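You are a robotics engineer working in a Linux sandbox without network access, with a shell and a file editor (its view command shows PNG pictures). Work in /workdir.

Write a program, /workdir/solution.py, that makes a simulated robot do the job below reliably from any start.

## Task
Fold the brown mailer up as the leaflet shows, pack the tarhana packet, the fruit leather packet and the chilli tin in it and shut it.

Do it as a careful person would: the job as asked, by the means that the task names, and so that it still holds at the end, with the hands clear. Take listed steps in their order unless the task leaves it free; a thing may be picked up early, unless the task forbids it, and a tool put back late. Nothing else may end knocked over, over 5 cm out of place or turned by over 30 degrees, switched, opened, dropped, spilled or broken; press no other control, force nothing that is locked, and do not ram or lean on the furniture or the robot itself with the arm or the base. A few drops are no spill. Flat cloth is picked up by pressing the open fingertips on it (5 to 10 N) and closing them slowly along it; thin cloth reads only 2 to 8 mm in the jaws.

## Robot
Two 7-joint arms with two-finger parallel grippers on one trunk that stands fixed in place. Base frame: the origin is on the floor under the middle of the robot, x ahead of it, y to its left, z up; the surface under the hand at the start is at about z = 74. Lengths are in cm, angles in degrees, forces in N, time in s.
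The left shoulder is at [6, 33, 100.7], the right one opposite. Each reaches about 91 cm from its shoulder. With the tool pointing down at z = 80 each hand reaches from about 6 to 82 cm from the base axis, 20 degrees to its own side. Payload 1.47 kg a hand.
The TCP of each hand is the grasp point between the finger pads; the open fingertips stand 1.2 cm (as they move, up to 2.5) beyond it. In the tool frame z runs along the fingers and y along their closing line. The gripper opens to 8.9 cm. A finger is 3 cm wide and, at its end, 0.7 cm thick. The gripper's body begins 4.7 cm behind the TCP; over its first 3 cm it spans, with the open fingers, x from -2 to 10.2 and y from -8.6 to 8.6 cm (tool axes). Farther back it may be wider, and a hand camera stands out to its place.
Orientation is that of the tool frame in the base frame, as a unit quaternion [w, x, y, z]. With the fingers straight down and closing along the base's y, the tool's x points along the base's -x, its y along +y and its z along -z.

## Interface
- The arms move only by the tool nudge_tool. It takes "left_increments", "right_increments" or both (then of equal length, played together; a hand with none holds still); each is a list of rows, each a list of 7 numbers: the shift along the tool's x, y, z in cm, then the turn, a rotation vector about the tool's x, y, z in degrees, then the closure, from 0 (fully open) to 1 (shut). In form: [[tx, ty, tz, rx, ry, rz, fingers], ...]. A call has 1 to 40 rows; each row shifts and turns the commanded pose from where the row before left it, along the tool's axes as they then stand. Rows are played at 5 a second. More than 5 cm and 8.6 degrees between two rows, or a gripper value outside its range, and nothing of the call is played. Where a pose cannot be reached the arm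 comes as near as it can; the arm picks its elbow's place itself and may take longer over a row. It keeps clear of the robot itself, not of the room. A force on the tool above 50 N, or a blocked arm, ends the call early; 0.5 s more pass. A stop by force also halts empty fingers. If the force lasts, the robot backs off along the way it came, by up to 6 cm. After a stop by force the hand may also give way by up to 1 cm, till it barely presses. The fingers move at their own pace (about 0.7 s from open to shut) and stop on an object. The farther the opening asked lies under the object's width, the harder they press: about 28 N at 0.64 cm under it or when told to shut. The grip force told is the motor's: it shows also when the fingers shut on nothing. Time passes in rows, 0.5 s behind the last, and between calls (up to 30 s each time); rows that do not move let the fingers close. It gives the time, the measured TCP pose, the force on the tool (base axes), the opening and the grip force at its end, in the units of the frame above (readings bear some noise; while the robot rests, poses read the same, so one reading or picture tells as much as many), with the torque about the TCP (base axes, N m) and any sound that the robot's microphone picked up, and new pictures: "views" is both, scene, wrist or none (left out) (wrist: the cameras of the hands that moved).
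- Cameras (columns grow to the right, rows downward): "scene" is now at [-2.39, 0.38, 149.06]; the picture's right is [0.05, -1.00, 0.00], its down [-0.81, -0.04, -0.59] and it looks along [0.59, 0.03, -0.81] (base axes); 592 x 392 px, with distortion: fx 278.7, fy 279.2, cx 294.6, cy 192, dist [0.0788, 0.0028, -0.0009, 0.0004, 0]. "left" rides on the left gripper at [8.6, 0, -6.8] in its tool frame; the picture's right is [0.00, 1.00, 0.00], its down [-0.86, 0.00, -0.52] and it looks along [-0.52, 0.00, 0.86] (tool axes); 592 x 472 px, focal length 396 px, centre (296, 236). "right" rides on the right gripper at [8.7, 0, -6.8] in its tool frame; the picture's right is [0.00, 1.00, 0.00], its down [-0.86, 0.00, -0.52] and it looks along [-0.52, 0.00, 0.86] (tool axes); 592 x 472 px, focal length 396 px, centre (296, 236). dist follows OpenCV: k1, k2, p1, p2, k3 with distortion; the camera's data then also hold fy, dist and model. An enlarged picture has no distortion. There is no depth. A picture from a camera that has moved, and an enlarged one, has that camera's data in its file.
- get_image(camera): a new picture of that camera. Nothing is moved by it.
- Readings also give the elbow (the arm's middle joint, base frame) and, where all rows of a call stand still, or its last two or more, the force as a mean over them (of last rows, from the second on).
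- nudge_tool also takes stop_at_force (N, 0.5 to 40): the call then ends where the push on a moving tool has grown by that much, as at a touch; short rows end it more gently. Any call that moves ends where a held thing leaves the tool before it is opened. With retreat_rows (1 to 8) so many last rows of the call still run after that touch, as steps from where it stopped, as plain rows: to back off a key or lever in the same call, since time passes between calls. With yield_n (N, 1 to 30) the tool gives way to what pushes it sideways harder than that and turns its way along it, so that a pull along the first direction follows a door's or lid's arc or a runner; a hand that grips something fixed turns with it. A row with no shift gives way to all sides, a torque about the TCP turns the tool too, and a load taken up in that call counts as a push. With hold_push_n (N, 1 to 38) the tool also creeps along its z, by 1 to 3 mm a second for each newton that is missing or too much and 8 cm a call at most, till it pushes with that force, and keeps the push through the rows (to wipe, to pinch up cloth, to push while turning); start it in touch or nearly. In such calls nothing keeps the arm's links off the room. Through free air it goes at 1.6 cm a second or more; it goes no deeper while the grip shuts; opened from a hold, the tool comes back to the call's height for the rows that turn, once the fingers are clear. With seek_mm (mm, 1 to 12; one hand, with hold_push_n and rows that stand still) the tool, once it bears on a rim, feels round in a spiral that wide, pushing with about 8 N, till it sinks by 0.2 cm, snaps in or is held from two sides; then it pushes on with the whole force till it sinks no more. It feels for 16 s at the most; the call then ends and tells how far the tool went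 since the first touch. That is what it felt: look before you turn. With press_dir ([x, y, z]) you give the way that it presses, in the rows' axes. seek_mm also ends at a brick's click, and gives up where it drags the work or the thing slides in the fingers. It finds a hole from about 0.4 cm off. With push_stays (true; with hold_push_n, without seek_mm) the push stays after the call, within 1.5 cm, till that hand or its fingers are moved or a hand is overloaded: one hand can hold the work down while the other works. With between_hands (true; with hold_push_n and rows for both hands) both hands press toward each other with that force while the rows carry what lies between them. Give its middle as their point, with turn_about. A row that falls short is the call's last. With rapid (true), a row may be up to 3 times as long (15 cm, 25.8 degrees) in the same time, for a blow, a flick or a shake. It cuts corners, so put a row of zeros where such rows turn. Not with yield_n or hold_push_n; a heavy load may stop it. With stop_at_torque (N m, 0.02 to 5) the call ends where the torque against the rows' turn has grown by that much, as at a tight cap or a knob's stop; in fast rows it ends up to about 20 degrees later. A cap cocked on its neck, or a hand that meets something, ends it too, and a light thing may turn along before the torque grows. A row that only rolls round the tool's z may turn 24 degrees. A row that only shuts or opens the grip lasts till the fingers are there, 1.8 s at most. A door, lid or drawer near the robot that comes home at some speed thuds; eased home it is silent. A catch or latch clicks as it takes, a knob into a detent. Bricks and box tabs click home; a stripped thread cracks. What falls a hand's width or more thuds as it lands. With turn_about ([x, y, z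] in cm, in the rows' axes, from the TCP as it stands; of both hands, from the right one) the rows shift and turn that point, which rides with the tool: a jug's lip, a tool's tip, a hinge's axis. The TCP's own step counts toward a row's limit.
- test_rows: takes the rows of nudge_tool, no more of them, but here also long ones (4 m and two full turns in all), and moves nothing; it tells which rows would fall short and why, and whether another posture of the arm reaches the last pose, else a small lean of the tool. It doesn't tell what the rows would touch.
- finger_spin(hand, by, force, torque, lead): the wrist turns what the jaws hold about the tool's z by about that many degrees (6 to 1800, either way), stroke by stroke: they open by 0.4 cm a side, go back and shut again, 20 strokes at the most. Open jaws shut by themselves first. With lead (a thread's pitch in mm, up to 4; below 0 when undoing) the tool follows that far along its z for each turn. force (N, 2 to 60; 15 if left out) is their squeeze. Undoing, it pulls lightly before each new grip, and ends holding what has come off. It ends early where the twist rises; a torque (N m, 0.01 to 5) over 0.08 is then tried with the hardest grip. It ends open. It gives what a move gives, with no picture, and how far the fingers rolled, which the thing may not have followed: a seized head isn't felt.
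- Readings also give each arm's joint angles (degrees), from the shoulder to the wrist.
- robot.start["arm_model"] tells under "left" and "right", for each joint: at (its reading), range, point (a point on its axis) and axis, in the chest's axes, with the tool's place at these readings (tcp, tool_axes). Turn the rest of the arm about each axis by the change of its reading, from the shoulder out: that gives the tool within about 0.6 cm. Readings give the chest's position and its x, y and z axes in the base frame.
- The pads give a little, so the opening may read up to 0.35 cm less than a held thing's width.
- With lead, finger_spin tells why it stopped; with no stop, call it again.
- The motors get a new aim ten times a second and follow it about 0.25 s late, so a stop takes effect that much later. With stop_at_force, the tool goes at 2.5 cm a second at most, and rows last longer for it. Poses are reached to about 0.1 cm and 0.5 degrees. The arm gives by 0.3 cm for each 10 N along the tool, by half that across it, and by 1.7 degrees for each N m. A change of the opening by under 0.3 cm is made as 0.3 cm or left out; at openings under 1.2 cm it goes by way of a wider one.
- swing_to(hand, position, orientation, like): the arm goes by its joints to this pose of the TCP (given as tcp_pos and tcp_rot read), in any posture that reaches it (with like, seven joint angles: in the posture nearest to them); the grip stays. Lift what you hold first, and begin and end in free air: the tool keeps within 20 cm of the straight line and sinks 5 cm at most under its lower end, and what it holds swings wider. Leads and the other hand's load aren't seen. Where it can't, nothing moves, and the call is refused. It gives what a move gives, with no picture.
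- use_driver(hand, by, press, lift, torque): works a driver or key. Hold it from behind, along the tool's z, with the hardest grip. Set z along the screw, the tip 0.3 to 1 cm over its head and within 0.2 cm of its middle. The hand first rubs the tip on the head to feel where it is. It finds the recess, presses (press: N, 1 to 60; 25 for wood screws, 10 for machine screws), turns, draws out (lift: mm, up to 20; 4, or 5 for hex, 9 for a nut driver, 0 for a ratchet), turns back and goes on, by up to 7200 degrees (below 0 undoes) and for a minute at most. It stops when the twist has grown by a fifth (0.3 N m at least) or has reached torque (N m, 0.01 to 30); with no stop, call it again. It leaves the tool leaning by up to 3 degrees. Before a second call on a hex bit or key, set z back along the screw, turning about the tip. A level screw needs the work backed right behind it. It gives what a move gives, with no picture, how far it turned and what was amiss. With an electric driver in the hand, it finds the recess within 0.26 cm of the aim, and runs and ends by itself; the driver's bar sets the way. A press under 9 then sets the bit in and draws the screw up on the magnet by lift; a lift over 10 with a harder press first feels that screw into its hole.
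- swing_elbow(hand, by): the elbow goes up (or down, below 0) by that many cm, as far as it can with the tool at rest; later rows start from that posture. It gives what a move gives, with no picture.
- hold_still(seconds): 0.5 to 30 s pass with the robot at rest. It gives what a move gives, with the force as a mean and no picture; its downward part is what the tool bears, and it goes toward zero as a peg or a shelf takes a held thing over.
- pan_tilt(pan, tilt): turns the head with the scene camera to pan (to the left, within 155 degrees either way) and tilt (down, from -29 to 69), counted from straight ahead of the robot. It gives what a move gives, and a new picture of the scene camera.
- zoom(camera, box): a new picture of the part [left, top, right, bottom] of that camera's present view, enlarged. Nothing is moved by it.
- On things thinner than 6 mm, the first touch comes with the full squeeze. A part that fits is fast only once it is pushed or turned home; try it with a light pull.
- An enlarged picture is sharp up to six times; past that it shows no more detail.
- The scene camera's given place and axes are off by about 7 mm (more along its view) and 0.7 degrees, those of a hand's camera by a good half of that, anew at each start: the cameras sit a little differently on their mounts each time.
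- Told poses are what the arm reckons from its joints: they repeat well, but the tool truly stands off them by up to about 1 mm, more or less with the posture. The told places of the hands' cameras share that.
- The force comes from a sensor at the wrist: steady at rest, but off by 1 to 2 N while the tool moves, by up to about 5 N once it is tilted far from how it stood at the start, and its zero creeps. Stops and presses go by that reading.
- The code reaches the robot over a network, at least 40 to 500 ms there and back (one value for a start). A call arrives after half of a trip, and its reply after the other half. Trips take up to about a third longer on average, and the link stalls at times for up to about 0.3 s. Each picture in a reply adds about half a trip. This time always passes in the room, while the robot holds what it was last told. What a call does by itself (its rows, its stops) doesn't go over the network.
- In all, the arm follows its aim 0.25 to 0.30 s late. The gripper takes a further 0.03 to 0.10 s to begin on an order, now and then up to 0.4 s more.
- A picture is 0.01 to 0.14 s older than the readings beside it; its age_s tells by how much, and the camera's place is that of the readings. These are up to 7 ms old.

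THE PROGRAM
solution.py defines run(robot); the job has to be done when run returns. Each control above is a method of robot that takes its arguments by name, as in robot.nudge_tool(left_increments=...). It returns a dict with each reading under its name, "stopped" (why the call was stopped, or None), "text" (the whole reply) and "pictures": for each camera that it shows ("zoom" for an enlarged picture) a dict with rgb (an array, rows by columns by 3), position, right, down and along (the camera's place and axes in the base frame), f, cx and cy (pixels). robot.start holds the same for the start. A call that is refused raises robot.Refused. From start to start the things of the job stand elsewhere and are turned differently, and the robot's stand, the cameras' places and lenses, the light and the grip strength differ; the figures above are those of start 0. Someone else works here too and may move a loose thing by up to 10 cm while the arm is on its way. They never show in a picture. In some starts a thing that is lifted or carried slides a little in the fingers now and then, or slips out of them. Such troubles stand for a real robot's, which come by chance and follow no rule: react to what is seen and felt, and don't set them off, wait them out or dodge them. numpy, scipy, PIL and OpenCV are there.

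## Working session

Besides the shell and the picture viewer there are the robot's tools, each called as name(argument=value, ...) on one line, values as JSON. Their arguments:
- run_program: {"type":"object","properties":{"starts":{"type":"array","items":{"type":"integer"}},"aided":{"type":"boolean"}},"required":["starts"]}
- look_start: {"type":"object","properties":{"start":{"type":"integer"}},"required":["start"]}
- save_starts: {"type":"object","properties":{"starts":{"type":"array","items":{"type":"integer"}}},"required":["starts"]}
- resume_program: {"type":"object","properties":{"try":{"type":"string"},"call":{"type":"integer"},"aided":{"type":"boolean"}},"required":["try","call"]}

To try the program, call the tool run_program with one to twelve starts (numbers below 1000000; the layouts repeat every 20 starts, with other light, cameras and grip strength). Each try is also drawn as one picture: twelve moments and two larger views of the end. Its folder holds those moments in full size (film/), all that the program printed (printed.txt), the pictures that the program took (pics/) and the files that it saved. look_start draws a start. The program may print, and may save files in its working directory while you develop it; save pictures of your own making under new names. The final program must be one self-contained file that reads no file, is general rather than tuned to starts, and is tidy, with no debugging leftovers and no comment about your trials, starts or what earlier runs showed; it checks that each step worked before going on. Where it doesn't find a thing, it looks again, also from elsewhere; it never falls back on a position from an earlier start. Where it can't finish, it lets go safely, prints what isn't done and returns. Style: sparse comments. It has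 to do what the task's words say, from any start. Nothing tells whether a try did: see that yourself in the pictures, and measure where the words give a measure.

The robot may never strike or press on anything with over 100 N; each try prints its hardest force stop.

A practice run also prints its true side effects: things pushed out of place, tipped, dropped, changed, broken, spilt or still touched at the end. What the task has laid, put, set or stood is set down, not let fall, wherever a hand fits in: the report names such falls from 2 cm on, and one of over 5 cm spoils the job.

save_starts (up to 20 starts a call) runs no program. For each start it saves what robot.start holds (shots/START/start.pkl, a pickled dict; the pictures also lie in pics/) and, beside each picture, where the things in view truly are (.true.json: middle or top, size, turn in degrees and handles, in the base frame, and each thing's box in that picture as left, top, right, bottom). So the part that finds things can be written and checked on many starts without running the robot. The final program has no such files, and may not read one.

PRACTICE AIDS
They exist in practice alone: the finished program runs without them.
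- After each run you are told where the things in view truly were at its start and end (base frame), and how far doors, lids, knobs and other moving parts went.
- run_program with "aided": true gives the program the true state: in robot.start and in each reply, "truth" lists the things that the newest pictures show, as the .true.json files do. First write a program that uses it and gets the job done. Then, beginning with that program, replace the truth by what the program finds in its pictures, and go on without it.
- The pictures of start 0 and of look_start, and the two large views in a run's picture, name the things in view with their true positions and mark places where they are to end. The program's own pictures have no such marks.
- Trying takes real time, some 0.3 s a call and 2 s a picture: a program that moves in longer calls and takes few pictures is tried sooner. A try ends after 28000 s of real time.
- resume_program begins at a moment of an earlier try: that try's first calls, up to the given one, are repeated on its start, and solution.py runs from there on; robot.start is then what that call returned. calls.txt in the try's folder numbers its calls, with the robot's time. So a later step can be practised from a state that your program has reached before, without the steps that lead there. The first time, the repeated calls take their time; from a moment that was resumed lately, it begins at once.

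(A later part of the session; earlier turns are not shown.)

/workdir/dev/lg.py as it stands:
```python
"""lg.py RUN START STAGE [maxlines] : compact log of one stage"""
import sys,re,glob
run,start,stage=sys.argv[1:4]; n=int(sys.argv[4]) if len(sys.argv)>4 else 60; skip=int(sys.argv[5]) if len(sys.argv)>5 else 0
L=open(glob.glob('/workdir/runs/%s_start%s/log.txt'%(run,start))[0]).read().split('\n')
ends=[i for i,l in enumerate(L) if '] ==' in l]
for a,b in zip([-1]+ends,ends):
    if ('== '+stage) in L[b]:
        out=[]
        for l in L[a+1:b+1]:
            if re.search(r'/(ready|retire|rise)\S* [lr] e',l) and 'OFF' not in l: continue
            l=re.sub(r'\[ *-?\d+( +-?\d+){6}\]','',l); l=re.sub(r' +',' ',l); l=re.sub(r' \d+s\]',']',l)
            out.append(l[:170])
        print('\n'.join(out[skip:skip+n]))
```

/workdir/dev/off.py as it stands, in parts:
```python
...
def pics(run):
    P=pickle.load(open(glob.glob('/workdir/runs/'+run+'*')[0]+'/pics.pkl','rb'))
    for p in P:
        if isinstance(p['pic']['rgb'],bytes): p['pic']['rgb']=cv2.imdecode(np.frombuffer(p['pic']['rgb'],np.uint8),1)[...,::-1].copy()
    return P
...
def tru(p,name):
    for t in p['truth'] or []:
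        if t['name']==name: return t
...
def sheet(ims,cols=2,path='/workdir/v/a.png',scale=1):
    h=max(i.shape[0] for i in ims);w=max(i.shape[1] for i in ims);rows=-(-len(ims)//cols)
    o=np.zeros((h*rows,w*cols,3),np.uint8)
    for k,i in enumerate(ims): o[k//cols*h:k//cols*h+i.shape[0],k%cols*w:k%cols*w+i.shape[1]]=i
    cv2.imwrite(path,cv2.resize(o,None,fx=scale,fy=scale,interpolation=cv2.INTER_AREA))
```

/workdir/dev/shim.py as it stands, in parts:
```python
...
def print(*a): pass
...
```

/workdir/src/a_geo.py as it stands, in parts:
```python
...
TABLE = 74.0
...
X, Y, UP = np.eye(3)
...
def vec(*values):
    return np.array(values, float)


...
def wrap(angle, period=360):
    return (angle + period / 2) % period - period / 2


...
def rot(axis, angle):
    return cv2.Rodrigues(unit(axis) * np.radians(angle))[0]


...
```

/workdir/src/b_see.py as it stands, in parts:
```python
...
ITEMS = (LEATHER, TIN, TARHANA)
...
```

```bash
cd /workdir && ls runs | tail -30 && python3 dev/lg.py 054 100 'pack tarhana' 70; grep -h 'packed\|feel_top' runs/054_start*/log.txt | cut -c1-150 | head -100
```

```text
045_start1
045_start11
046_start11
046_start12
047_start12
048_start12
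049_start12
050_start12
051_start12
052_start11
052_start12
052_start13
052_start15
052_start16
052_start4
052_start7
052_start9
053_start13
054_start100
054_start101
054_start102
054_start103
054_start105
054_start106
054_start108
054_start110
054_start114
054_start117
054_start118
054_start119
[357] locate pose [ 43.9 0.1 -89.9] (B91 lid0) err [-0.1 0.1 0.1] lt=80/90 li=99/90 rt=86/90 ri=93/90
[358] seek tarhana packet [45.4 54.9 88.6] ([44.6, 54.0, 75.4], -91.0)
[360] pack/carry_in/pick l e [ 0. -0.1 -0. ] F [ 0.1 -0.1 0.2] o 8.87 0.0 
[362] pack/carry_in/pick l e [ 0. 0.1 -0. ] F [ 0.2 0.1 -0.1] o 7.56 0.1 
[363] pack/carry_in/pick l e [-0. 0. 0.] F [0. 0.3 0.2] o 7.56 0.0 
[364] pack/carry_in/pick l e [0. 0. 0.] F [0.4 0.4 0.3] o 5.15 7.1 
[364] pick tarhana packet left [44.5 54. 89.5] ([44.6, 54.0, 75.4], -91.0)
[365] pack/carry_in l e [-0. 0. 0.] F [ 0.3 0.1 -1. ] o 5.15 7.4 
[366] pack/carry_in/travel l e [-0. 0. 0.] F [ 0.1 -0.1 -1.1] o 5.15 8.0 
[367] moved False pose [ 43.9 0.1 -89.9] (B91 lid0) err [-0.1 0.1 0.1] B=89/91 lt=80/90 li=99/90 rt=86/90
[368] pack/carry_in l e [ 0. 0.1 -0. ] F [ 0.1 0. -1.1] o 5.15 7.4 
[369] pack/carry_in l e [-0. 0.1 -0. ] F [ 0.1 -0.1 -0.9] o 5.15 7.6 
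[370] pack/carry_in l e [-0. 0.1 -0. ] F [ 0.1 -0.1 -0.9] o 5.15 7.3 
[371] pack/carry_in l e [0.1 0.1 0.2] F [-1.3 0.1 5.7] o 5.21 7.7 
[372] pack/carry_in/set_down l e [0.1 0.1 2. ] F [ 0. -0.2 -0.8] o 5.24 11.3 
[373] pack/carry_in/set_down l e [-0.1 0.1 0. ] F [ 0.2 -0.3 0.2] o 5.61 0.0 
[374] pack/carry_in l e [0. 0. 0.1] F [0.4 0.1 0.3] o 5.61 0.1 
[375] pack/settle/feel_top l e [-0. -0. -0.] F [ 0.5 -0.2 0.1] o 0.0 21.6 
[376] settle/feel_top/touch l e [-0.1 0. 0.1] F [ 0.8 -0.6 0.2] o 0.0 22.3 
[377] settle/feel_top/touch l e [-0. -0. 1.9] F [ 0.1 -0.4 1.2] o 0.0 21.9 
[377] feel_top ['left', 'tarhana packet', -0.55, 0] 1.2824867572708882
[378] pack/settle l e [-0. 0. 0.] F [ 0.5 -0.1 0. ] o 0.0 22.2 
[379] pack/settle l e [-0. 0.1 0. ] F [ 0.4 -0.3 0.1] o 6.79 0.0 
[380] pack/settle l e [-0.1 0.1 -0. ] F [ 0.3 -0.2 0.2] o 6.79 0.0 
[381] pack/settle l e [-0. 0.1 0. ] F [ 0.3 -0.1 0. ] o 6.79 0.2 
[382] pack/settle l e [-0. 0.1 0. ] F [ 0.5 -0.5 0.2] o 6.79 0.1 
[383] pack/settle/feel_top l e [-0. 0. 0.] F [ 0.5 -0.3 0. ] o 0.0 20.9 
[384] settle/feel_top/touch l e [-0.1 0.1 -0. ] F [ 0.4 -0.4 0.4] o 0.0 21.2 
[385] settle/feel_top/touch l e [-0. -0. 1.9] F [ 0.5 -0.4 1.2] o 0.0 21.4 
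[385] feel_top ['left', 'tarhana packet', -0.55, 0] 1.2924867572708791
[386] pack/settle l e [-0. 0.1 -0. ] F [ 0.7 -0.4 0.2] o 0.0 21.1 
[387] pack/settle l e [-0. 0.1 0. ] F [ 0.4 -0.2 0.3] o 6.79 0.0 
[388] pack/settle l e [-0. 0.1 -0. ] F [ 0.5 -0.1 0.3] o 6.79 0.0 
[389] pack/settle l e [0. 0. 0.1] F [ 0.7 -0.2 0.5] o 6.79 0.0 
[390] pack/settle l e [-0. 0.1 0. ] F [ 0.4 -0.2 0.4] o 6.79 0.0 
[391] pack/settle/feel_top l e [0. 0.1 0.1] F [0.5 0. 0.4] o 0.0 21.6 
[392] settle/feel_top/touch l e [-0. 0.1 -0. ] F [ 0.5 -0.3 0.4] o 0.0 21.5 
[393] settle/feel_top/touch l e [-0. 0. 0.6] F [0.2 0.1 1. ] o 0.0 22.2 
[393] feel_top ['left', 'tarhana packet', -0.55, 0] 0.0024867572708870966
[394] pack/settle l e [-0. 0. -0.] F [ 0.5 -0.1 0.5] o 0.0 21.5 
[395] pack l e [-0. -0. -0.1] F [ 0.5 -0.4 0.6] o 0.0 21.4 
[398] locate pose [ 44. -0.2 -91.5] (B91 lid0) err [-0.1 0.1 -0.5] lt=80/90 li=99/90 rt=86/90 ri=93/90
[399] packed tarhana packet [-0.3 0.5 5. ] [-0.5 0.8 1.7 2. 0. ]
[399] == pack tarhana packet True pose [ 44. -0.2 -91.5] (B91 lid0) err [-0.1 0.1 -0.5] lt=80/90 li=99/90 rt=86/90 ri=93/90
[324 662s] packed fruit leather packet [-6.   0.2  5. ] [-5.6  0.1  1.3  0.   0. ]
[356 716s] packed chilli tin [ 5.1 -2.9  0. ] [ 4.7 -2.6  1.8 63.   0. ]
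[375 749s]     pack/settle/feel_top l e [-0. -0. -0.] F [ 0.5 -0.2  0.1] o 0.0 21.6 [   7   18   35  120  -14   46 -129] 
[376 750s]     settle/feel_top/touch l e [-0.1  0.   0.1] F [ 0.8 -0.6  0.2] o 0.0 22.3 [   8   20   34  121  -16   44 -128] 
[377 752s]     settle/feel_top/touch l e [-0.  -0.   1.9] F [ 0.1 -0.4  1.2] o 0.0 21.9 [   9   22   33  121  -18   42 -126] 
[377 752s] feel_top ['left', 'tarhana packet', -0.55, 0] 1.2824867572708882
[383 764s]     pack/settle/feel_top l e [-0.  0.  0.] F [ 0.5 -0.3  0. ] o 0.0 20.9 [   6   18   36  120  -14   47 -129] 
[384 765s]     settle/feel_top/touch l e [-0.1  0.1 -0. ] F [ 0.4 -0.4  0.4] o 0.0 21.2 [   7   20   35  120  -16   44 -128] 
[385 767s]     settle/feel_top/touch l e [-0.  -0.   1.9] F [ 0.5 -0.4  1.2] o 0.0 21.4 [   8   22   34  121  -18   42 -126] 
[385 767s] feel_top ['left', 'tarhana packet', -0.55, 0] 1.2924867572708791
[391 780s]     pack/settle/feel_top l e [0.  0.1 0.1] F [0.5 0.  0.4] o 0.0 21.6 [   6   18   36  120  -15   46 -129] 
[392 781s]     settle/feel_top/touch l e [-0.   0.1 -0. ] F [ 0.5 -0.3  0.4] o 0.0 21.5 [   6   20   35  121  -17   44 -127] 
[393 784s]     settle/feel_top/touch l e [-0.   0.   0.6] F [0.2 0.1 1. ] o 0.0 22.2 [   8   24   33  121  -20   40 -125] 
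[393 784s] feel_top ['left', 'tarhana packet', -0.55, 0] 0.0024867572708870966
[399 791s] packed tarhana packet [-0.3  0.5  5. ] [-0.5  0.8  1.7  2.   0. ]
[335 714s] packed fruit leather packet [-5.8 -0.5  0. ] [-5.6  0.   1.3  0.   0. ]
[367 771s] packed chilli tin [ 4.7 -3.1 -0. ] [  4.8  -2.7   1.8 -49.    0. ]
[386 804s]     pack/settle/feel_top l e [-0.1  0.   0. ] F [-0.5  0.  -0.2] o 0.0 21.6 [   8   17   34  120  -13   46 -130] 
[387 805s]     settle/feel_top/touch l e [-0.   0.1 -0. ] F [-0.4  0.1 -0.3] o 0.0 21.4 [   8   20   33  121  -15   43 -129] 
[388 807s]     settle/feel_top/touch l e [-0. -0.  2.] F [-0.2  0.  -0.1] o 0.0 21.5 [   9   22   32  121  -17   41 -128] 
[388 807s] feel_top ['left', 'tarhana packet', -0.55, 0] 1.3924867572708877
[394 819s]     pack/settle/feel_top l e [0.  0.1 0.1] F [-0.5  0.3 -0.3] o 0.0 15.0 [   7   18   35  120  -14   46 -130] 
[395 820s]     settle/feel_top/touch l e [-0.   0.1  0.1] F [-0.4  0.2 -0.2] o 0.0 15.6 [   8   20   34  121  -16   44 -128] 
[396 822s]     settle/feel_top/touch l e [-0.   0.1  2.1] F [-0.3 -0.1  0. ] o 0.0 15.1 [   9   22   33  121  -17   42 -127] 
[396 822s] feel_top ['left', 'tarhana packet', -0.55, 0] 1.472486757270886
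[402 836s]     pack/settle/feel_top l e [-0.  0.  0.] F [-0.3  0.2 -0.2] o 0.0 21.2 [   6   18   35  120  -14   47 -130] 
[403 836s]     settle/feel_top/touch l e [-0.1 -0.1  0. ] F [-0.4  0.1  0. ] o 0.0 21.5 [   7   20   34  120  -16   44 -128] 
[404 838s]     settle/feel_top/touch l e [0.  0.  2.1] F [-0.5  0.1  0.3] o 0.0 21.7 [   8   22   33  121  -18   42 -127] 
[404 838s] feel_top ['left', 'tarhana packet', -0.55, 0] 1.45248675727089
[412 851s] packed tarhana packet [-0.9  0.7 -5. ] [-0.6  0.8  2.6  2.  23. ]
[416 860s]     pack/settle/feel_top l e [-0.1 -0.1  0.1] F [-0.5  0.3  0.1] o 0.0 21.4 [  28   16   14  119   -5   46 -139] 
[417 861s]     settle/feel_top/touch l e [-0.1 -0.1  0. ] F [-0.4  0.1  0.1] o 0.0 20.7 [  28   18   13  120   -6   43 -138] 
[418 864s]     settle/feel_top/touch l e [-0.1 -0.1  0.6] F [-0.8  0.3  0.9] o 0.0 21.7 [  28   22   13  120   -7   39 -137] 
[418 864s] feel_top ['left', 'tarhana packet', -0.55, 0] -0.007513242729118019
[424 870s] packed tarhana packet [-0.9  0.2  0. ] [-0.7  0.8  1.7  0.   0. ]
[321 732s] packed fruit leather packet [-5.5 -0.1  0. ] [-5.7  0.3  1.3  0.   0. ]
[353 794s] packed chilli tin [ 4.6 -2.6  0. ] [  4.2  -2.6   1.8 -27.    0. ]
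[376 839s]     pack/settle/feel_top l e [-0.1  0.  -0. ] F [ 0.7 -0.8 -0.6] o 0.0 14.4 [  -4   26   47  113  -25   51 -124] 
[377 840s]     settle/feel_top/touch l e [-0.1 -0.1  0.1] F [ 0.5 -0.6 -0.6] o 0.0 14.7 [  -3   28   46  114  -27   49 -122] 
[378 843s]     settle/feel_top/touch l e [-0.1 -0.1  0.6] F [0.5 0.  0.1] o 0.0 14.7 [  -1   32   43  115  -30   45 -120] 
[378 843s] feel_top ['left', 'tarhana packet', -0.55, 0] -0.037513242729119156
[384 849s] packed tarhana packet [-1.3  0.7  0. ] [-1.1  0.7  1.7  2.   0. ]
[316 716s] packed fruit leather packet [-5.5  1.1 -5. ] [-5.5  0.4  1.3 -1.   0. ]
[350 755s] packed chilli tin None [40.9  1.2  1.5 88.   0. ]
[383 790s] packed chilli tin None [40.9  1.2  1.5 88.   0. ]
[344 691s] packed fruit leather packet [-5.6 -0.2 -0. ] [-5.4  0.   1.3 -1.   0. ]
[376 746s] packed chilli tin [ 5.4 -2.6 -0. ] [ 4.9 -2.5  1.8 40.   0. ]
[395 778s]     pack/settle/feel_top l e [0. 0. 0.] F [ 0.9  0.8 -1. ] o 0.0 22.6 [   2   23   40  114  -20   49 -128] 
[396 779s]     settle/feel_top/touch l e [-0. -0.  0.] F [ 1.   0.8 -1.1] o 0.0 22.6 [   3   25   39  115  -21   47 -127] 
[397 782s]     settle/feel_top/touch l e [ 0.  -0.   0.7] F [ 0.8  0.9 -0.3] o 0.0 23.0 [   4   29   36  115  -24   44 -125] 
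[397 782s] feel_top ['left', 'tarhana packet', -0.55, 0] 0.052486757270884254
[403 788s] packed tarhana packet [-1.1  0.4 -0. ] [-0.5  0.6  1.7  0.   0. ]
[325 729s] packed fruit leather packet [-2.  -0.1  0. ] [-2.1  0.3  1.3  0.   0. ]
[344 760s] packed fruit leather packet [-6.   0.3 -5. ] [-5.7  0.3  1.3 -1.   0. ]
[376 821s] packed chilli tin [ 5.5 -3.1  0. ] [  4.9  -2.8   1.8 -13.    0. ]
[395 857s]     pack/settle/feel_top l e [-0.   0.  -0.1] F [-0.8 -0.5 -0.2] o 0.0 20.8 [   7   21   33  115  -15   48 -132] 
[396 858s]     settle/feel_top/touch l e [-0.1 -0.1  0. ] F [-0.8 -0.6  0.3] o 0.0 21.2 [   8   23   32  116  -16   46 -131] 
[397 861s]     settle/feel_top/touch l e [-0.  -0.   0.6] F [-0.9 -0.9  0.7] o 0.0 21.2 [   9   26   30  117  -19   42 -129] 
[397 861s] feel_top ['left', 'tarhana packet', -0.55, 0] 0.04248675727087914
[403 867s] packed tarhana packet [-0.8  0.2 -0. ] [-0.9  0.7  1.7  1.   0. ]
[333 766s] packed fruit leather packet [-5.8 -0.   0. ] [-5.6  0.1  1.3  0.   0. ]
[372 837s] packed chilli tin [ 4.7 -3.  -0. ] [ 4.8 -2.9  1.8  9.   0. ]
[391 872s]     pack/settle/feel_top l e [0.  0.1 0.1] F [ 0.  -0.2  0.1] o 0.0 22.5 [  14   20   26  115  -12   48 -134] 
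[392 874s]     settle/feel_top/touch l e [-0.  -0.   0.1] F [ 0.  -0.3  0.2] o 0.0 22.6 [  14   22   26  116  -13   45 -132] 
[393 876s]     settle/feel_top/touch l e [ 0.1 -0.   2.8] F [ 0.  -0.2  0.3] o 0.0 22.5 [  14   23   26  116  -14   44 -132] 
[393 876s] feel_top ['left', 'tarhana packet', -0.55, 0] 2.232486757270891
[399 888s]     pack/settle/feel_top l e [-0.1  0.   0. ] F [-0.1 -0.1  0.1] o 0.0 20.3 [  13   20   28  116  -12   48 -133] 
[400 889s]     settle/feel_top/touch l e [-0.2  0.   0. ] F [0.2 0.  0.2] o 0.0 19.9 [  13   22   27  116  -14   45 -132] 
[401 891s]     settle/feel_top/touch l e [-0.1  0.1  2.5] F [ 0.2 -0.5  0.4] o 0.0 20.0 [  13   23   26  116  -15   44 -131] 
[401 891s] feel_top ['left', 'tarhana packet', -0.55, 0] 1.9124867572708837
[407 905s]     pack/settle/feel_top l e [-0.1 -0.   0. ] F [-0.1  0.   0.3] o 0.0 21.3 [  12   20   29  115  -13   48 -132] 
[408 906s]     settle/feel_top/touch l e [-0. -0. -0.] F [ 0.  -0.4  0.2] o 0.0 20.7 [  12   22   28  116  -14   45 -131] 
[409 908s]     settle/feel_top/touch l e [-0.  -0.1  2.2] F [ 0.3 -0.7  0.8] o 0.0 20.8 [  13   24   27  116  -16   43 -130] 
[409 908s] feel_top ['left', 'tarhana packet', -0.55, 0] 1.5924867572708905
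[417 921s] packed tarhana packet [-1.4  0.9  5. ] [-1.8  1.2  2.7  2.  26. ]
[432 955s]     pack/settle/feel_top l e [-0. -0.  0.] F [0.  0.  0.2] o 0.0 20.2 [  27   20   14  113   -6   48 -142] 
[433 956s]     settle/feel_top/touch l e [ 0.1 -0.   0. ] F [0.2 0.2 0. ] o 0.0 20.9 [  27   22   14  114   -7   45 -142] 
[434 959s]     settle/feel_top/touch l e [-0.  -0.   0.6] F [-0.1  0.2  1.1] o 0.0 22.1 [  27   25   13  115   -8   41 -141] 
[434 959s] feel_top ['left', 'tarhana packet', -0.55, 0] -0.007513242729118019
[440 966s] packed tarhana packet [-0.5  1.   5. ] [-0.6  1.   1.7  1.   0. ]
[363 727s] packed fruit leather packet [-5.8  0.4 -0. ] [-5.7  0.6  1.3 -1.   0. ]
[395 780s] packed chilli tin [ 5.2 -3.  -0. ] [ 4.7 -2.6  1.8 -9.   0. ]
[414 810s]     pack/settle/feel_top l e [0.  0.1 0. ] F [ 0.   0.5 -0.1] o 0.0 22.0 [   2   22   39  115  -18   48 -129] 
[415 810s]     settle/feel_top/touch l e [0. 0. 0.] F [-0.2  0.3  0.2] o 0.0 22.2 [   3   25   38  116  -20   46 -128] 
[416 813s]     settle/feel_top/touch l e [ 0.1 -0.1  2. ] F [-0.3  0.8  0.5] o 0.0 22.2 [   4   27   37  116  -22   44 -127] 
[416 813s] feel_top ['left', 'tarhana packet', -0.55, 0] 1.3924867572708877
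[422 824s]     pack/settle/feel_top l e [-0.   0.1  0. ] F [-0.3  0.8  0. ] o 0.0 21.5 [   2   23   39  115  -19   49 -128] 
[423 825s]     settle/feel_top/touch l e [-0.   0.1  0.1] F [-0.2  0.4  0.2] o 0.0 21.1 [   3   25   38  116  -21   47 -127] 
[424 827s]     settle/feel_top/touch l e [-0.   0.1  2.1] F [-0.2  0.3  0.2] o 0.0 21.1 [   4   26   37  116  -23   45 -126] 
[424 827s] feel_top ['left', 'tarhana packet', -0.55, 0] 1.45248675727089
[430 840s]     pack/settle/feel_top l e [-0. -0.  0.] F [-0.6  0.7 -0.4] o 0.0 21.2 [   2   23   40  115  -19   49 -128] 
[431 841s]     settle/feel_top/touch l e [-0. -0. -0.] F [-0.1  0.4 -0.5] o 0.0 20.7 [   3   25   38  115  -21   47 -127] 
[432 844s]     settle/feel_top/touch l e [ 0.1 -0.1  0.6] F [-0.8  0.8  1.1] o 0.0 20.7 [   4   29   36  116  -24   43 -125] 
[432 844s] feel_top ['left', 'tarhana packet', -0.55, 0] 0.0024867572708870966
[438 849s] packed tarhana packet [-0.4  0.7  5. ] [-0.5  0.7  1.7  3.   0. ]
[352 689s] packed fruit leather packet [-5.9  0.4  5. ] [-5.6  0.4  1.3  0.   0. ]
[384 742s] packed chilli tin [ 5.1 -3.   0. ] [ 4.6 -2.8  1.8 54.   0. ]
[403 773s]     pack/settle/feel_top l e [0.  0.1 0. ] F [ 0.1 -0.2 -0.5] o 0.0 22.8 [   6   22   35  115  -16   48 -130] 
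[404 774s]     settle/feel_top/touch l e [-0.  -0.   0.1] F [ 0.1 -0.6  0.1] o 0.0 22.3 [   6   24   34  116  -18   46 -129] 
[405 777s]     settle/feel_top/touch l e [-0.   0.1  0.6] F [ 0.  -0.3  0.4] o 0.0 21.8 [   8   27   32  116  -21   42 -127] 
```

```bash
cd /workdir && cat dev/x2.py; python3 - <<'E'
import json,glob
for t in json.load(open(glob.glob('/workdir/shots/17/pics/*scene*.true.json')[0])):
    if 'mailer ' not in t['name']: print(t)
E
python3 - <<'E'
exec(open('/workdir/dev/off.py').read())
P=pics('054_start101')
for p in P:
    if p['stage'].startswith('pack tar'): print(p['n'],p['cam'],p['fn'])
ims=[p['pic']['rgb'][...,::-1] for p in P if p['stage'].startswith('pack tar') and p['cam'] in('zoom','left')]
sheet(ims[:6],3)
E
```

```text
def run(robot):
    spy, j = begin(robot); arms = j.arms
    hand = max(SIDE, key=arms.opening); s = SIDE[hand]; along = -.8
    j.pose = vec(44 if hand == 'right' else 46.5, 0, -90)
    def axes(slant): return rot(UP, -.8 * s * slant) @ lean(slant, -s * X, -Y)
    finger = -np.sign(s * axes(12)[0, 1])
    inner = hand + ' inner'
    def astride(total):
        top = min(total - 10, 98)
        hinge, out, side, normal = panel(inner, j.side_angles(hand, 90, top, total - top))
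        p = hinge + np.interp(total, [105, 150], [3.9, 4.9]) * out - CARD / 2 * normal + along * side
        slant = np.interp(total, [100, 140], [12, 0])
        gap = (9.47 + np.interp(total, [95, 120], [1, .1]) - s * p[0]) / np.cos(np.radians(slant))
        return j.tip(p, axes(slant), gap, (0, finger * gap / 2, 0))
    p, R, g = astride(157); arms.aim[hand] = (p, R); arms.gap[hand] = g; arms.gap[OTHER[hand]] = 0
    N = (hand + ' top', hand + ' inner', hand + ' outer', 'back', 'front'); C = ('scene', OTHER[hand])
    look(spy, 'start', N, C)
    R = axes(0)
    def at(gap, w=1, R=R): return j.tip((s * (9.47 - max(gap, 1) / 2), along, w), R, gap)
    if ARG == 'A':
        arms.move(hand, *[at(g) for g in (2.2, 2.2, 1.7, 1.7, 1.3, 1.3, .95, .95, .6)], *wait(3), step=.4)
        look(spy, 'sq', N, C)
        arms.rest(4); look(spy, 'rest', N, C)
        for k in range(3):
            o = arms.opening(hand)
            arms.move(hand, (None, None, o + .4), *wait(3)); look(spy, 'loose', N, C)
            arms.move(hand, at(.6), *wait(4)); look(spy, 'again', N, C)
368 zoom pack/locate/close_up
369 scene seek/glances/view
372 left carry_in/pick/view
378 scene carry_in/moved/view
411 zoom pack/locate/close_up
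412 zoom pack/find_packed/close_up
423 zoom pack/locate/close_up
424 zoom pack/find_packed/close_upTraceback (most recent call last):
  File "<stdin>", line 3, in <module>
TypeError: string indices must be integers, not 'str'
```

View /workdir/v/a.png

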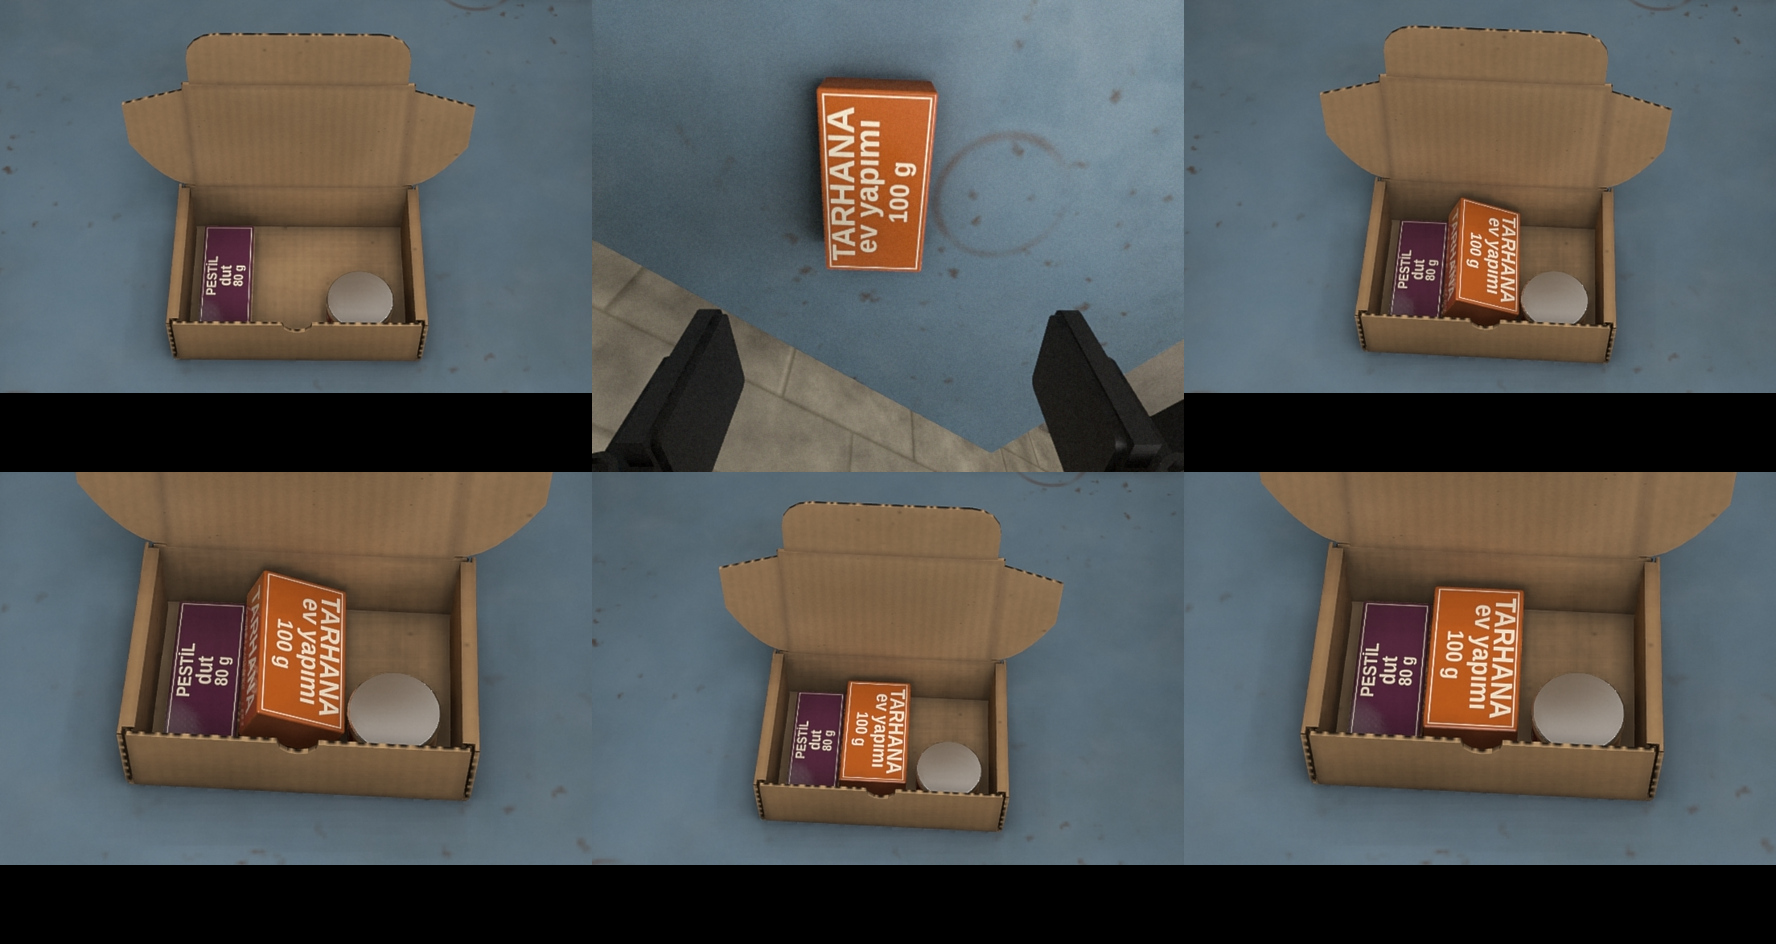

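```bash
cd /workdir && for s in 100 106 110 118 114 119 108; do echo "--- $s"; python3 dev/lg.py 054 $s 'close_lid' 22 | grep -v 'ready_wall' | cut -c1-130; done
```

```text
--- 100
[465] moved False pose [ 43.3 -0.3 -92.7] (B91 lid2) err [-0.1 0. -0.7] B=91/91 flap=61/58 lt=80/90 li=99/90 rt=86/90
[466] hold_wall/hold/touch l e [0. 0. 0.] F [0. 0. 0.1] o 0.0 22.8 
[467] hold_wall/hold/touch l e [-0. -0. 0.7] F [-0.2 0.1 1.3] o 0.0 22.7 
[468] close_lid/hold_wall/hold l e [ 0. -0.1 0.5] F [-3.3 0.9 14.2] o 0.0 22.4 
[469] close_lid r e [ 0. 0. -0.] F [-0.3 0.2 -0.3] o 8.77 0.0 
[471] peek close_lid r B=91 lid=2 flap=61 lw=92 rw=91 M [43.4, -0.3, 74.1] -92.0
[472] close_lid r e [0. 0. 0.] F [0.7 0.7 0.9] o 8.8 0.9 
[474] peek close_lid r B=91 lid=49 flap=61 lw=92 rw=91 M [43.4, -0.3, 74.1] -92.0
[475] close_lid r e [-0.1 0. 0.2] F [-3.6 -0.4 4. ] o 6.01 2.8 
[477] peek close_lid r lid=70 flap=101 lw=92 rw=91 M [43.4, -0.3, 74.1] -92.0
[478] close_lid r e [-0.1 -0. 0. ] F [ 0. 0.1 -0.1] o 8.0 0.1 
[480] peek close_lid r lid=76 flap=100 lw=92 rw=91 M [43.3, -0.3, 74.1] -93.0
[481] close_lid r e [-0. 0. 0.1] F [ 1. -0.1 1.6] o 8.03 1.1 
[483] peek close_lid r lid=86 flap=94 lw=92 rw=91 M [43.3, -0.3, 74.1] -93.0
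[484] close_lid r e [0.2 0. 0.4] F [ 2.4 -2.3 9.1] o 8.21 4.8 
[486] peek close_lid r lid=91 flap=89 lw=92 rw=91 M [43.3, -0.3, 74.1] -93.0
[488] close_lid r e [-0.1 -0. -0. ] F [-0.2 -0.1 -0.6] o 8.0 0.1 
[490] peek close_lid r B=91 lid=91 flap=89 lw=92 rw=91 M [43.3, -0.3, 74.1] -93.0
[491] close_lid l e [0.1 0. 0. ] F [ 0. -0.7 0.1] o 0.0 22.7 
[493] peek close_lid l lid=91 flap=89 lw=92 rw=91 M [43.3, -0.3, 74.1] -93.0
[501] locate pose [ 43.2 -0.3 -93.2] (B91 lid90) err [-0.1 0. -0.2] B=91/91 lid=91/90 lt=81/90 li=99/90 rt=86/90 ri=93/90
[501] == close_lid True pose [ 43.2 -0.3 -93.2] (B91 lid90) err [-0.1 0. -0.2] B=91/91 lid=91/90 lt=81/90 li=99/90 rt=86/90 ri=93/
--- 106
[469] moved False pose [ 46.3 0.2 -91.4] (B91 lid2) err [ 0. -0.1 0.6] B=91/91 flap=62/58 lw=94/90 rt=87/90
[470] hold_wall/hold/touch l e [0. 0.2 0. ] F [2.9 0. 2.1] o 0.0 22.8 
[471] hold_wall/hold/touch l e [0. 0.2 0.6] F [3. 0.3 2.5] o 0.0 22.1 
[472] close_lid/hold_wall/hold l e [-0.1 -0. 0. ] F [3.1 1.5 2.4] o 0.0 23.2 
[473] close_lid r e [ 0. 0.1 -0. ] F [-0.1 0.2 -0.5] o 8.8 0.1 
[475] peek close_lid r B=91 lid=2 flap=62 lw=94 rw=92 M [46.3, -0.1, 74.1] -92.0
[476] close_lid r e [0. 0.1 0.2] F [0.7 0.4 2.4] o 8.83 1.5 
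[478] peek close_lid r B=91 lid=39 flap=62 lw=94 rw=92 M [44.1, -0.1, 74.1] -93.0
[479] close_lid r e [-0.1 0. 0.1] F [-0.5 0.1 1.4] o 6.19 1.0 
[481] peek close_lid r lid=72 flap=83 lw=94 rw=92 M [47.5, -0.3, 74.1] -92.0
[482] close_lid r e [-0.1 0.1 0. ] F [-0.8 0.1 1.2] o 8.07 0.6 
[484] peek close_lid r lid=75 flap=62 lw=94 rw=92 M [46.5, -0.3, 74.1] -93.0
[485] close_lid r e [0.6 0. 0.9] F [ 4.5 -3.9 13.4] o 8.32 7.4 
[487] peek close_lid r lid=77 flap=62 lw=94 rw=92 M [45.7, -0.2, 74.1] -92.0
[488] close_lid r e [0.1 0.1 0.3] F [2.3 0.3 5.9] o 8.21 4.9 
[490] peek close_lid r B=91 lid=77 flap=84 lw=94 rw=92 M [42.8, -0.1, 74.2] -93.0
[492] STOP close_lid stopped in row 3 (right hand): the held thing left the tool; the commanded pose is now the measured one
[492] close_lid r e [-0.1 0. -4.3] F [-0.1 0.3 0.5] o 8.07 0.3 
[493] close_lid l e [-0.1 -0.1 0. ] F [2.7 0.3 2.4] o 0.0 22.7 
[493] close_lid r e [ 0. -0. 0.1] F [ 0. 0.1 -0.2] o 8.04 0.1 
[495] peek close_lid r B=91 lid=47 flap=62 lw=94 rw=92 M [42.7, -0.1, 74.1] -93.0
[496] close_lid l e [ 0.1 -0. 0. ] F [2.8 0.3 2.3] o 0.0 22.9 
--- 110
[504] moved False pose [ 46.5 -0.2 -93.8] (B91 lid2) err [-0.1 0.2 0.2] B=91/91 flap=61/58
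[505] hold_wall/hold/touch l e [-0.1 -0. 0.1] F [-0.3 0.3 0.2] o 0.0 22.8 
[506] hold_wall/hold/touch l e [0. 0. 0.6] F [0. 0.2 0.3] o 0.0 22.7 
[507] close_lid/hold_wall/hold l e [-0. -0.1 0. ] F [-0.3 1.3 0.5] o 0.0 22.5 
[508] close_lid r e [0. 0.1 0. ] F [ 0.1 -1. 0.2] o 8.79 0.1 
[510] peek close_lid r B=91 lid=2 flap=61 lw=90 rw=91 M [46.6, -0.9, 74.1] -94.0
[511] close_lid r e [0. 0.1 0.1] F [ 1. -0.9 2.7] o 8.85 1.5 
[513] peek close_lid r B=91 lid=38 flap=61 lw=90 rw=91 M [44.2, -0.8, 74.1] -95.0
[514] close_lid r e [-0.1 0.2 0.1] F [-1.4 -0.7 1.9] o 5.91 1.8 
[516] peek close_lid r lid=72 flap=76 lw=90 rw=91 M [48.2, -1.1, 74.1] -94.0
[517] close_lid r e [-0.1 0.2 0. ] F [-0.4 -0.2 1.8] o 8.09 0.1 
[519] peek close_lid r lid=75 flap=61 lw=90 rw=91 M [46.8, -1.0, 74.1] -95.0
[520] close_lid r e [0. 0.1 0.2] F [ 0.6 -1.9 4.2] o 8.12 1.8 
[522] peek close_lid r lid=85 flap=56 lw=89 rw=91 M [45.9, -0.9, 74.1] -95.0
[523] close_lid r e [0.3 0.3 0.4] F [ 3.8 -1.2 6.9] o 8.23 4.1 
[525] peek close_lid r lid=86 flap=46 lw=89 rw=91 M [44.6, -0.7, 74.1] -96.0
[527] close_lid r e [-0.1 0.1 -0. ] F [-0.2 -0.9 0.4] o 8.01 0.0 
[529] peek close_lid r B=91 lid=54 flap=50 lw=89 rw=91 M [44.5, -0.7, 74.1] -96.0
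[530] close_lid l e [-0. -0.1 -0.1] F [-0.4 0. 0.2] o 0.0 22.6 
[532] peek close_lid l lid=54 flap=50 lw=89 rw=91 M [44.5, -0.7, 74.1] -96.0
[540] locate pose [ 44.4 -0.6 -96.2] (B91 lid50) err [-0.1 0.1 -0.2] lid=54/50 flap=50/58
[540] FAILED close_lid Stuck('the lid has come open again') 
--- 118
[490] moved False pose [ 46. -1.3 -95.3] (B91 lid2) err [-0. -0. -0.3] B=91/91 flap=62/58 rt=85/90
[491] hold_wall/hold/touch l e [0.1 0.1 0. ] F [-1.2 -0.2 1.5] o 0.0 22.6 
[492] hold_wall/hold/touch l e [0. 0.1 0.6] F [-1.2 0.6 2.1] o 0.0 22.2 
[493] close_lid/hold_wall/hold l e [0.1 0. 0.5] F [-3.9 2.9 13.9] o 0.0 22.5 
[494] close_lid r e [ 0. -0. -0.] F [ 0. -0.1 0.2] o 8.85 0.0 
[496] peek close_lid r B=91 lid=2 flap=62 lw=91 rw=91 M [46.0, -1.9, 74.1] -96.0
[497] close_lid r e [ 0. -0. 0.1] F [0.3 0.5 1.4] o 8.88 0.9 
[499] peek close_lid r B=91 lid=40 flap=62 lw=91 rw=91 M [44.1, -1.7, 74.1] -96.0
[500] close_lid r e [-0.1 -0. 0.1] F [-1.7 0.8 2.4] o 6.19 2.2 
[502] peek close_lid r lid=71 flap=84 lw=91 rw=91 M [47.1, -2.0, 74.1] -95.0
[503] close_lid r e [-0. 0. 0.] F [ 0.1 -0.4 1.7] o 8.04 1.1 
[505] peek close_lid r lid=76 flap=62 lw=91 rw=91 M [46.4, -1.9, 74.1] -96.0
[506] close_lid r e [0.6 0.1 1. ] F [ 5.2 -2. 13.8] o 8.32 8.5 
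[508] peek close_lid r lid=77 flap=62 lw=91 rw=91 M [45.6, -1.8, 74.1] -97.0
[509] close_lid r e [0.2 0.1 0.4] F [2.7 0.5 5.9] o 8.23 4.4 
[511] peek close_lid r lid=77 flap=80 lw=91 rw=91 M [42.7, -1.6, 74.3] -97.0
[513] STOP close_lid stopped in row 3 (right hand): the held thing left the tool; the commanded pose is now the measured one
[513] close_lid r e [-0.1 -0. -4.3] F [ 0. 0.1 -0.5] o 7.87 0.0 
[514] close_lid l e [ 0. -0. -0.] F [-1. -0.1 1.6] o 0.0 22.4 
[514] close_lid r e [-0. 0. 0.] F [-0.2 0.1 0. ] o 7.87 0.1 
[516] peek close_lid r B=91 lid=47 flap=62 lw=91 rw=91 M [42.6, -1.6, 74.1] -97.0
[517] close_lid l e [-0.1 -0. -0. ] F [-0.9 0.1 1.4] o 0.0 22.8 
--- 114
[477] moved False pose [ 45.9 -0.4 -91.3] (B91 lid7) err [-0.1 0.1 -0.3] B=91/91 lid=6/7 lt=87/90 rt=87/90
[478] hold_wall/hold/touch l e [ 0. 0.2 -0. ] F [-0.2 -0.1 -0.3] o 0.0 22.5 
[479] hold_wall/hold/touch l e [0.1 0.3 0.4] F [-0.2 0.9 0. ] o 0.0 22.3 
[480] close_lid/hold_wall/hold l e [-0. -0.1 -0. ] F [0.3 1.7 0.3] o 0.0 22.8 
[481] close_lid r e [ 0. 0.1 -0.1] F [ 0.1 0. -0.4] o 8.84 0.0 
[483] peek close_lid r B=91 lid=6 flap=57 lw=90 rw=92 M [46.0, -1.0, 74.1] -92.0
[484] close_lid r e [0. 0.1 0.1] F [1.3 1. 1.5] o 8.87 1.3 
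[486] peek close_lid r B=91 lid=37 flap=57 lw=90 rw=92 M [43.3, -1.0, 74.1] -92.0
[487] STOP close_lid stopped in row 16 (right hand): the held thing left the tool; the commanded pose is now the measured one
[487] close_lid r e [-0.3 0.1 3.3] F [1.1 0.3 1.1] o 4.85 2.7 
[488] close_lid l e [-0.1 0. 0. ] F [ 0.7 1. -0.3] o 0.0 22.1 
[488] close_lid r e [0.2 0.3 1.3] F [-4.4 -3.3 20.5] o 6.39 8.7 
[490] peek close_lid r B=88 lid=48 flap=95 lw=90 rw=92 M [42.6, -0.8, 74.8] -91.0
[490] FAILED close_lid Stuck('the flap has caught on the front wall') 
[491] let_go r e [-0.2 -0.3 -1.3] F [-0.5 -1.5 2.6] o 8.43 0.9 OFF
[492] let_go l e [ 0. -0. -0.] F [ 0.2 0.1 -0.1] o 0.0 23.0 
[492] let_go r e [ 0. 0.1 -0.1] F [ 0. -0.6 0. ] o 8.4 0.0 
[493] let_go r e [-0. 0.1 -0. ] F [ 0.4 -0.2 -0.4] o 8.4 0.0 
[495] let_go l e [ 0. -0. 0.] F [-0.2 0.2 -0.2] o 0.0 22.5 
[496] let_go l e [ 0. -0.1 0. ] F [ 0.1 0.1 -0.5] o 0.0 22.4 
[505] locate pose [ 44.1 -1.1 -91.8] (B91 lid25) err [-0.2 0.1 0.2] lid=24/25 flap=68/58 lt=87/90 rt=87/90
[512] moved False pose [ 44.1 -1.1 -91.8] (B91 lid25) err [-0.2 0.1 0.2] B=91/91 lid=24/25 flap=68/58 lt=87/90 rt=87/90
--- 119
[533] moved False pose [ 46.3 -0.6 -93.8] (B91 lid2) err [-0.1 -0.1 0.2] B=91/91 flap=62/58 rt=86/90
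[534] hold_wall/hold/touch l e [-0.1 -0.1 0. ] F [-0.2 1.1 0.1] o 0.0 22.6 
[535] hold_wall/hold/touch l e [-0.2 -0.1 0.8] F [-0.4 1. 0.8] o 0.0 22.5 
[536] close_lid/hold_wall/hold l e [-0. -0.1 0.5] F [-3.6 2.3 13. ] o 0.0 22.4 
[537] close_lid r e [-0.1 -0. 0. ] F [-0.4 -0.2 0.5] o 8.83 0.1 
[539] peek close_lid r B=91 lid=2 flap=62 lw=91 rw=92 M [46.4, -0.5, 74.1] -94.0
[540] close_lid r e [-0. -0. 0.1] F [ 0.9 -0.3 1.1] o 8.88 0.9 
[542] peek close_lid r B=91 lid=49 flap=62 lw=91 rw=92 M [46.4, -0.5, 74.1] -94.0
[543] close_lid r e [-0.1 0. 0.5] F [-4.2 -1.3 8.4] o 6.24 3.3 
[545] peek close_lid r lid=66 flap=101 lw=91 rw=92 M [46.4, -0.5, 74.1] -94.0
[546] close_lid r e [-0. -0. 0.1] F [ 1.7 -0.6 1.7] o 8.09 1.3 
[548] peek close_lid r lid=74 flap=62 lw=91 rw=92 M [46.4, -0.5, 74.1] -94.0
[549] close_lid r e [-0. 0. 0.2] F [ 0. -2. 4.5] o 8.09 1.6 
[551] peek close_lid r lid=85 flap=56 lw=91 rw=92 M [46.4, -0.5, 74.1] -94.0
[552] close_lid r e [ 0.5 -0. 0.9] F [ 6. -4.8 13.1] o 8.35 8.3 
[554] peek close_lid r lid=86 flap=46 lw=91 rw=92 M [46.4, -0.5, 74.1] -94.0
[556] close_lid r e [-0.1 -0. -0. ] F [-0.5 -0.4 -0.2] o 7.99 0.0 
[558] peek close_lid r B=91 lid=54 flap=49 lw=91 rw=92 M [46.4, -0.5, 74.1] -94.0
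[559] close_lid l e [-0. 0. -0.] F [-0.3 0.6 -0.2] o 0.0 22.4 
[561] peek close_lid l lid=54 flap=49 lw=91 rw=92 M [46.5, -0.1, 74.1] -93.0
[569] locate pose [ 46.3 -0.1 -93.3] (B91 lid50) err [-0.2 0. -0.3] B=91/91 lid=54/50 flap=49/58 rt=86/90 ri=94/90
[569] FAILED close_lid Stuck('the lid has come open again') 
--- 108
[506] moved False pose [ 46.1 -1. -97.9] (B91 lid2) err [0. 0. 0.1] B=91/91 flap=62/58
[507] hold_wall/hold/touch l e [-0. 0. -0.1] F [-0.6 -1.2 0.3] o 0.0 22.3 
[508] hold_wall/hold/touch l e [-0.1 -0. 0.7] F [-0.3 -0.9 0.9] o 0.0 22.6 
[509] close_lid/hold_wall/hold l e [ 0. -0.1 0.5] F [-4. 0.3 13.1] o 0.0 22.2 
[510] close_lid r e [0. 0.1 0. ] F [ 0.3 -0.3 -0.4] o 8.81 0.0 
[512] peek close_lid r B=91 lid=2 flap=62 lw=92 rw=92 M [46.1, -1.0, 74.1] -98.0
[513] close_lid r e [0. 0.1 0. ] F [1.8 0.3 0.4] o 8.85 1.1 
[515] peek close_lid r B=91 lid=49 flap=62 lw=92 rw=92 M [46.1, -1.0, 74.1] -98.0
[516] close_lid r e [-0.1 0.2 0.2] F [-3.1 -0.5 2.7] o 6.01 2.1 
[518] peek close_lid r lid=69 flap=104 lw=92 rw=92 M [46.1, -1.0, 74.1] -98.0
[519] close_lid r e [0. 0.1 0.1] F [ 1.9 -1.4 1.4] o 8.0 1.6 
[521] peek close_lid r lid=75 flap=100 lw=92 rw=92 M [46.1, -1.0, 74.1] -98.0
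[522] close_lid r e [0.6 0.1 1. ] F [ 5.8 -4.9 15.5] o 8.31 8.9 
[524] peek close_lid r lid=77 flap=99 lw=91 rw=92 M [46.0, -1.0, 74.1] -99.0
[525] close_lid r e [0.5 0.2 0.5] F [ 6.4 -0.2 6.3] o 8.31 3.6 
[527] peek close_lid r lid=77 flap=99 lw=92 rw=92 M [43.7, -0.7, 74.1] -111.0
[529] close_lid r e [-0.1 0.1 0. ] F [ 0.4 -0.5 -0.7] o 8.0 0.1 
[531] peek close_lid r B=91 lid=76 flap=100 lw=92 rw=92 M [43.7, -0.7, 74.1] -111.0
[532] close_lid l e [-0.1 -0. 0. ] F [-0.8 -1.2 0.2] o 0.0 22.3 
[534] peek close_lid l lid=76 flap=99 lw=92 rw=92 M [43.9, -0.3, 74.1] -109.0
[542] locate pose [ 43.9 -0.2 -109.5] (B91 lid74) err [-0. 0.1 -0.5] B=91/91 lid=76/74
[542] FAILED close_lid Stuck('the lid has come open again') 
```

```bash
cd /workdir && python3 - <<'E'
exec(open('/workdir/dev/off.py').read())
for s in (100,101,102,105,106,108,110,114,117,118,119):
    P=pickle.load(open('/workdir/runs/054_start%d/pics.pkl'%s,'rb'))
    out=[]
    for st in ('pack chilli','pack tar','crease_flap'):
        p=[p for p in P if p['stage'].startswith(st) and p['cam'] in('zoom','scene') and tru(p,'brown mailer')][-1]
        m=tru(p,'brown mailer'); o=''
        for i in ITEMS:
            t=tru(p,i.name)
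            if t:
                l=(vec(*t['centre'])-vec(*m['centre'][:2],TABLE))@rot(UP,m['yaw'])
                if abs(l[0])<9: o+=' %s(%.1f,%.1f%s)'%(i.name[:3],l[0],l[1],'' if i.round else ',%.0f'%wrap(t['yaw']-m['yaw']-90,180))
        out.append(o)
    print(s,' |'.join(out))
print([t for t in p['truth'] if 'mailer ' not in t['name']])
E
```

```text
100  fru(-5.6,0.0,0) chi(4.7,-2.6) | fru(-5.6,0.1,0) chi(4.8,-2.5) tar(-0.5,0.8,2) | fru(-5.5,0.1,-1) chi(4.9,-2.5) tar(-0.4,0.8,2)
101  fru(-5.6,0.0,0) chi(4.8,-2.7) | fru(-5.5,0.0,1) chi(5.1,-2.6) tar(-0.7,0.8,0) | fru(-5.6,0.0,0) chi(5.1,-2.9) tar(-0.7,0.7,-1)
102  fru(-5.7,0.2,0) chi(4.2,-2.6) | fru(-5.8,0.3,1) chi(4.5,-2.4) tar(-1.1,0.7,2) | fru(-5.8,0.2,2) chi(4.5,-2.5) tar(-1.1,0.6,2)
105  fru(-5.4,0.0,-1) chi(4.9,-2.5) | fru(-5.4,0.0,-1) chi(5.0,-2.5) tar(-0.5,0.6,0) | fru(-5.4,0.1,-1) chi(5.0,-2.5) tar(-0.5,0.6,0)
106  fru(-5.7,0.4,-1) chi(4.9,-2.8) | fru(-5.6,0.3,-1) chi(4.9,-2.8) tar(-0.9,0.7,1) | fru(-5.6,0.3,0) chi(5.0,-2.7) tar(-0.9,0.7,1)
108  fru(-5.6,0.1,0) chi(4.8,-2.9) | fru(-6.2,-0.1,2) chi(4.9,-2.9) tar(-0.6,1.0,1) | fru(-6.2,0.0,1) chi(4.9,-2.8) tar(-0.6,1.1,1)
110  fru(-5.6,0.5,-1) chi(4.7,-2.6) | fru(-5.7,0.5,-1) chi(4.8,-2.6) tar(-0.5,0.7,3) | fru(-5.7,0.5,0) chi(4.9,-2.6) tar(-0.6,0.8,4)
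114  fru(-5.6,0.4,0) chi(4.6,-2.8) | fru(-5.6,0.3,0) chi(4.7,-2.8) tar(-0.6,0.3,0) | fru(-5.6,0.2,0) chi(4.8,-2.9) tar(-0.6,0.3,0)
117  fru(-5.5,0.2,0) chi(4.8,-2.6) | fru(-5.6,0.3,0) chi(4.8,-2.6) tar(-0.4,0.5,0) | fru(-5.6,0.3,0) chi(4.8,-2.7) tar(-0.4,0.5,0)
118  fru(-5.6,0.6,-1) chi(4.7,-2.6) | fru(-5.9,0.6,0) chi(4.7,-2.7) tar(-0.8,0.7,1) | fru(-6.0,0.7,0) chi(4.6,-2.6) tar(-0.8,0.7,1)
119  fru(-5.5,0.3,0) chi(4.9,-2.6) | fru(-5.4,0.3,0) chi(5.0,-2.6) tar(-0.4,0.7,3) | fru(-5.4,0.3,0) chi(5.2,-2.5) tar(-0.5,0.8,3)
[{'name': 'brown mailer', 'centre': [46.4, -0.5, 74.1], 'size': [18.6, 12.3, 0.3], 'yaw': -94.0, 'tilt': 0, 'foot_top_z': [74.0, 74.3]}, {'name': 'tarhana packet', 'centre': [47.2, -0.1, 75.7], 'size': [9.5, 5.2, 2.8], 'yaw': -1.0, 'tilt': 0, 'foot_top_z': [74.3, 77.1]}, {'name': 'fruit leather packet', 'centre': [47.1, 4.9, 75.3], 'size': [9.5, 4.0, 2.0], 'yaw': 176.0, 'tilt': 0, 'foot_top_z': [74.3, 76.3]}, {'name': 'chilli tin', 'centre': [43.5, -5.5, 75.8], 'size': [5.2, 5.2, 3.0], 'yaw': -136.0, 'tilt': 0, 'foot_top_z': [74.3, 77.3]}]
```

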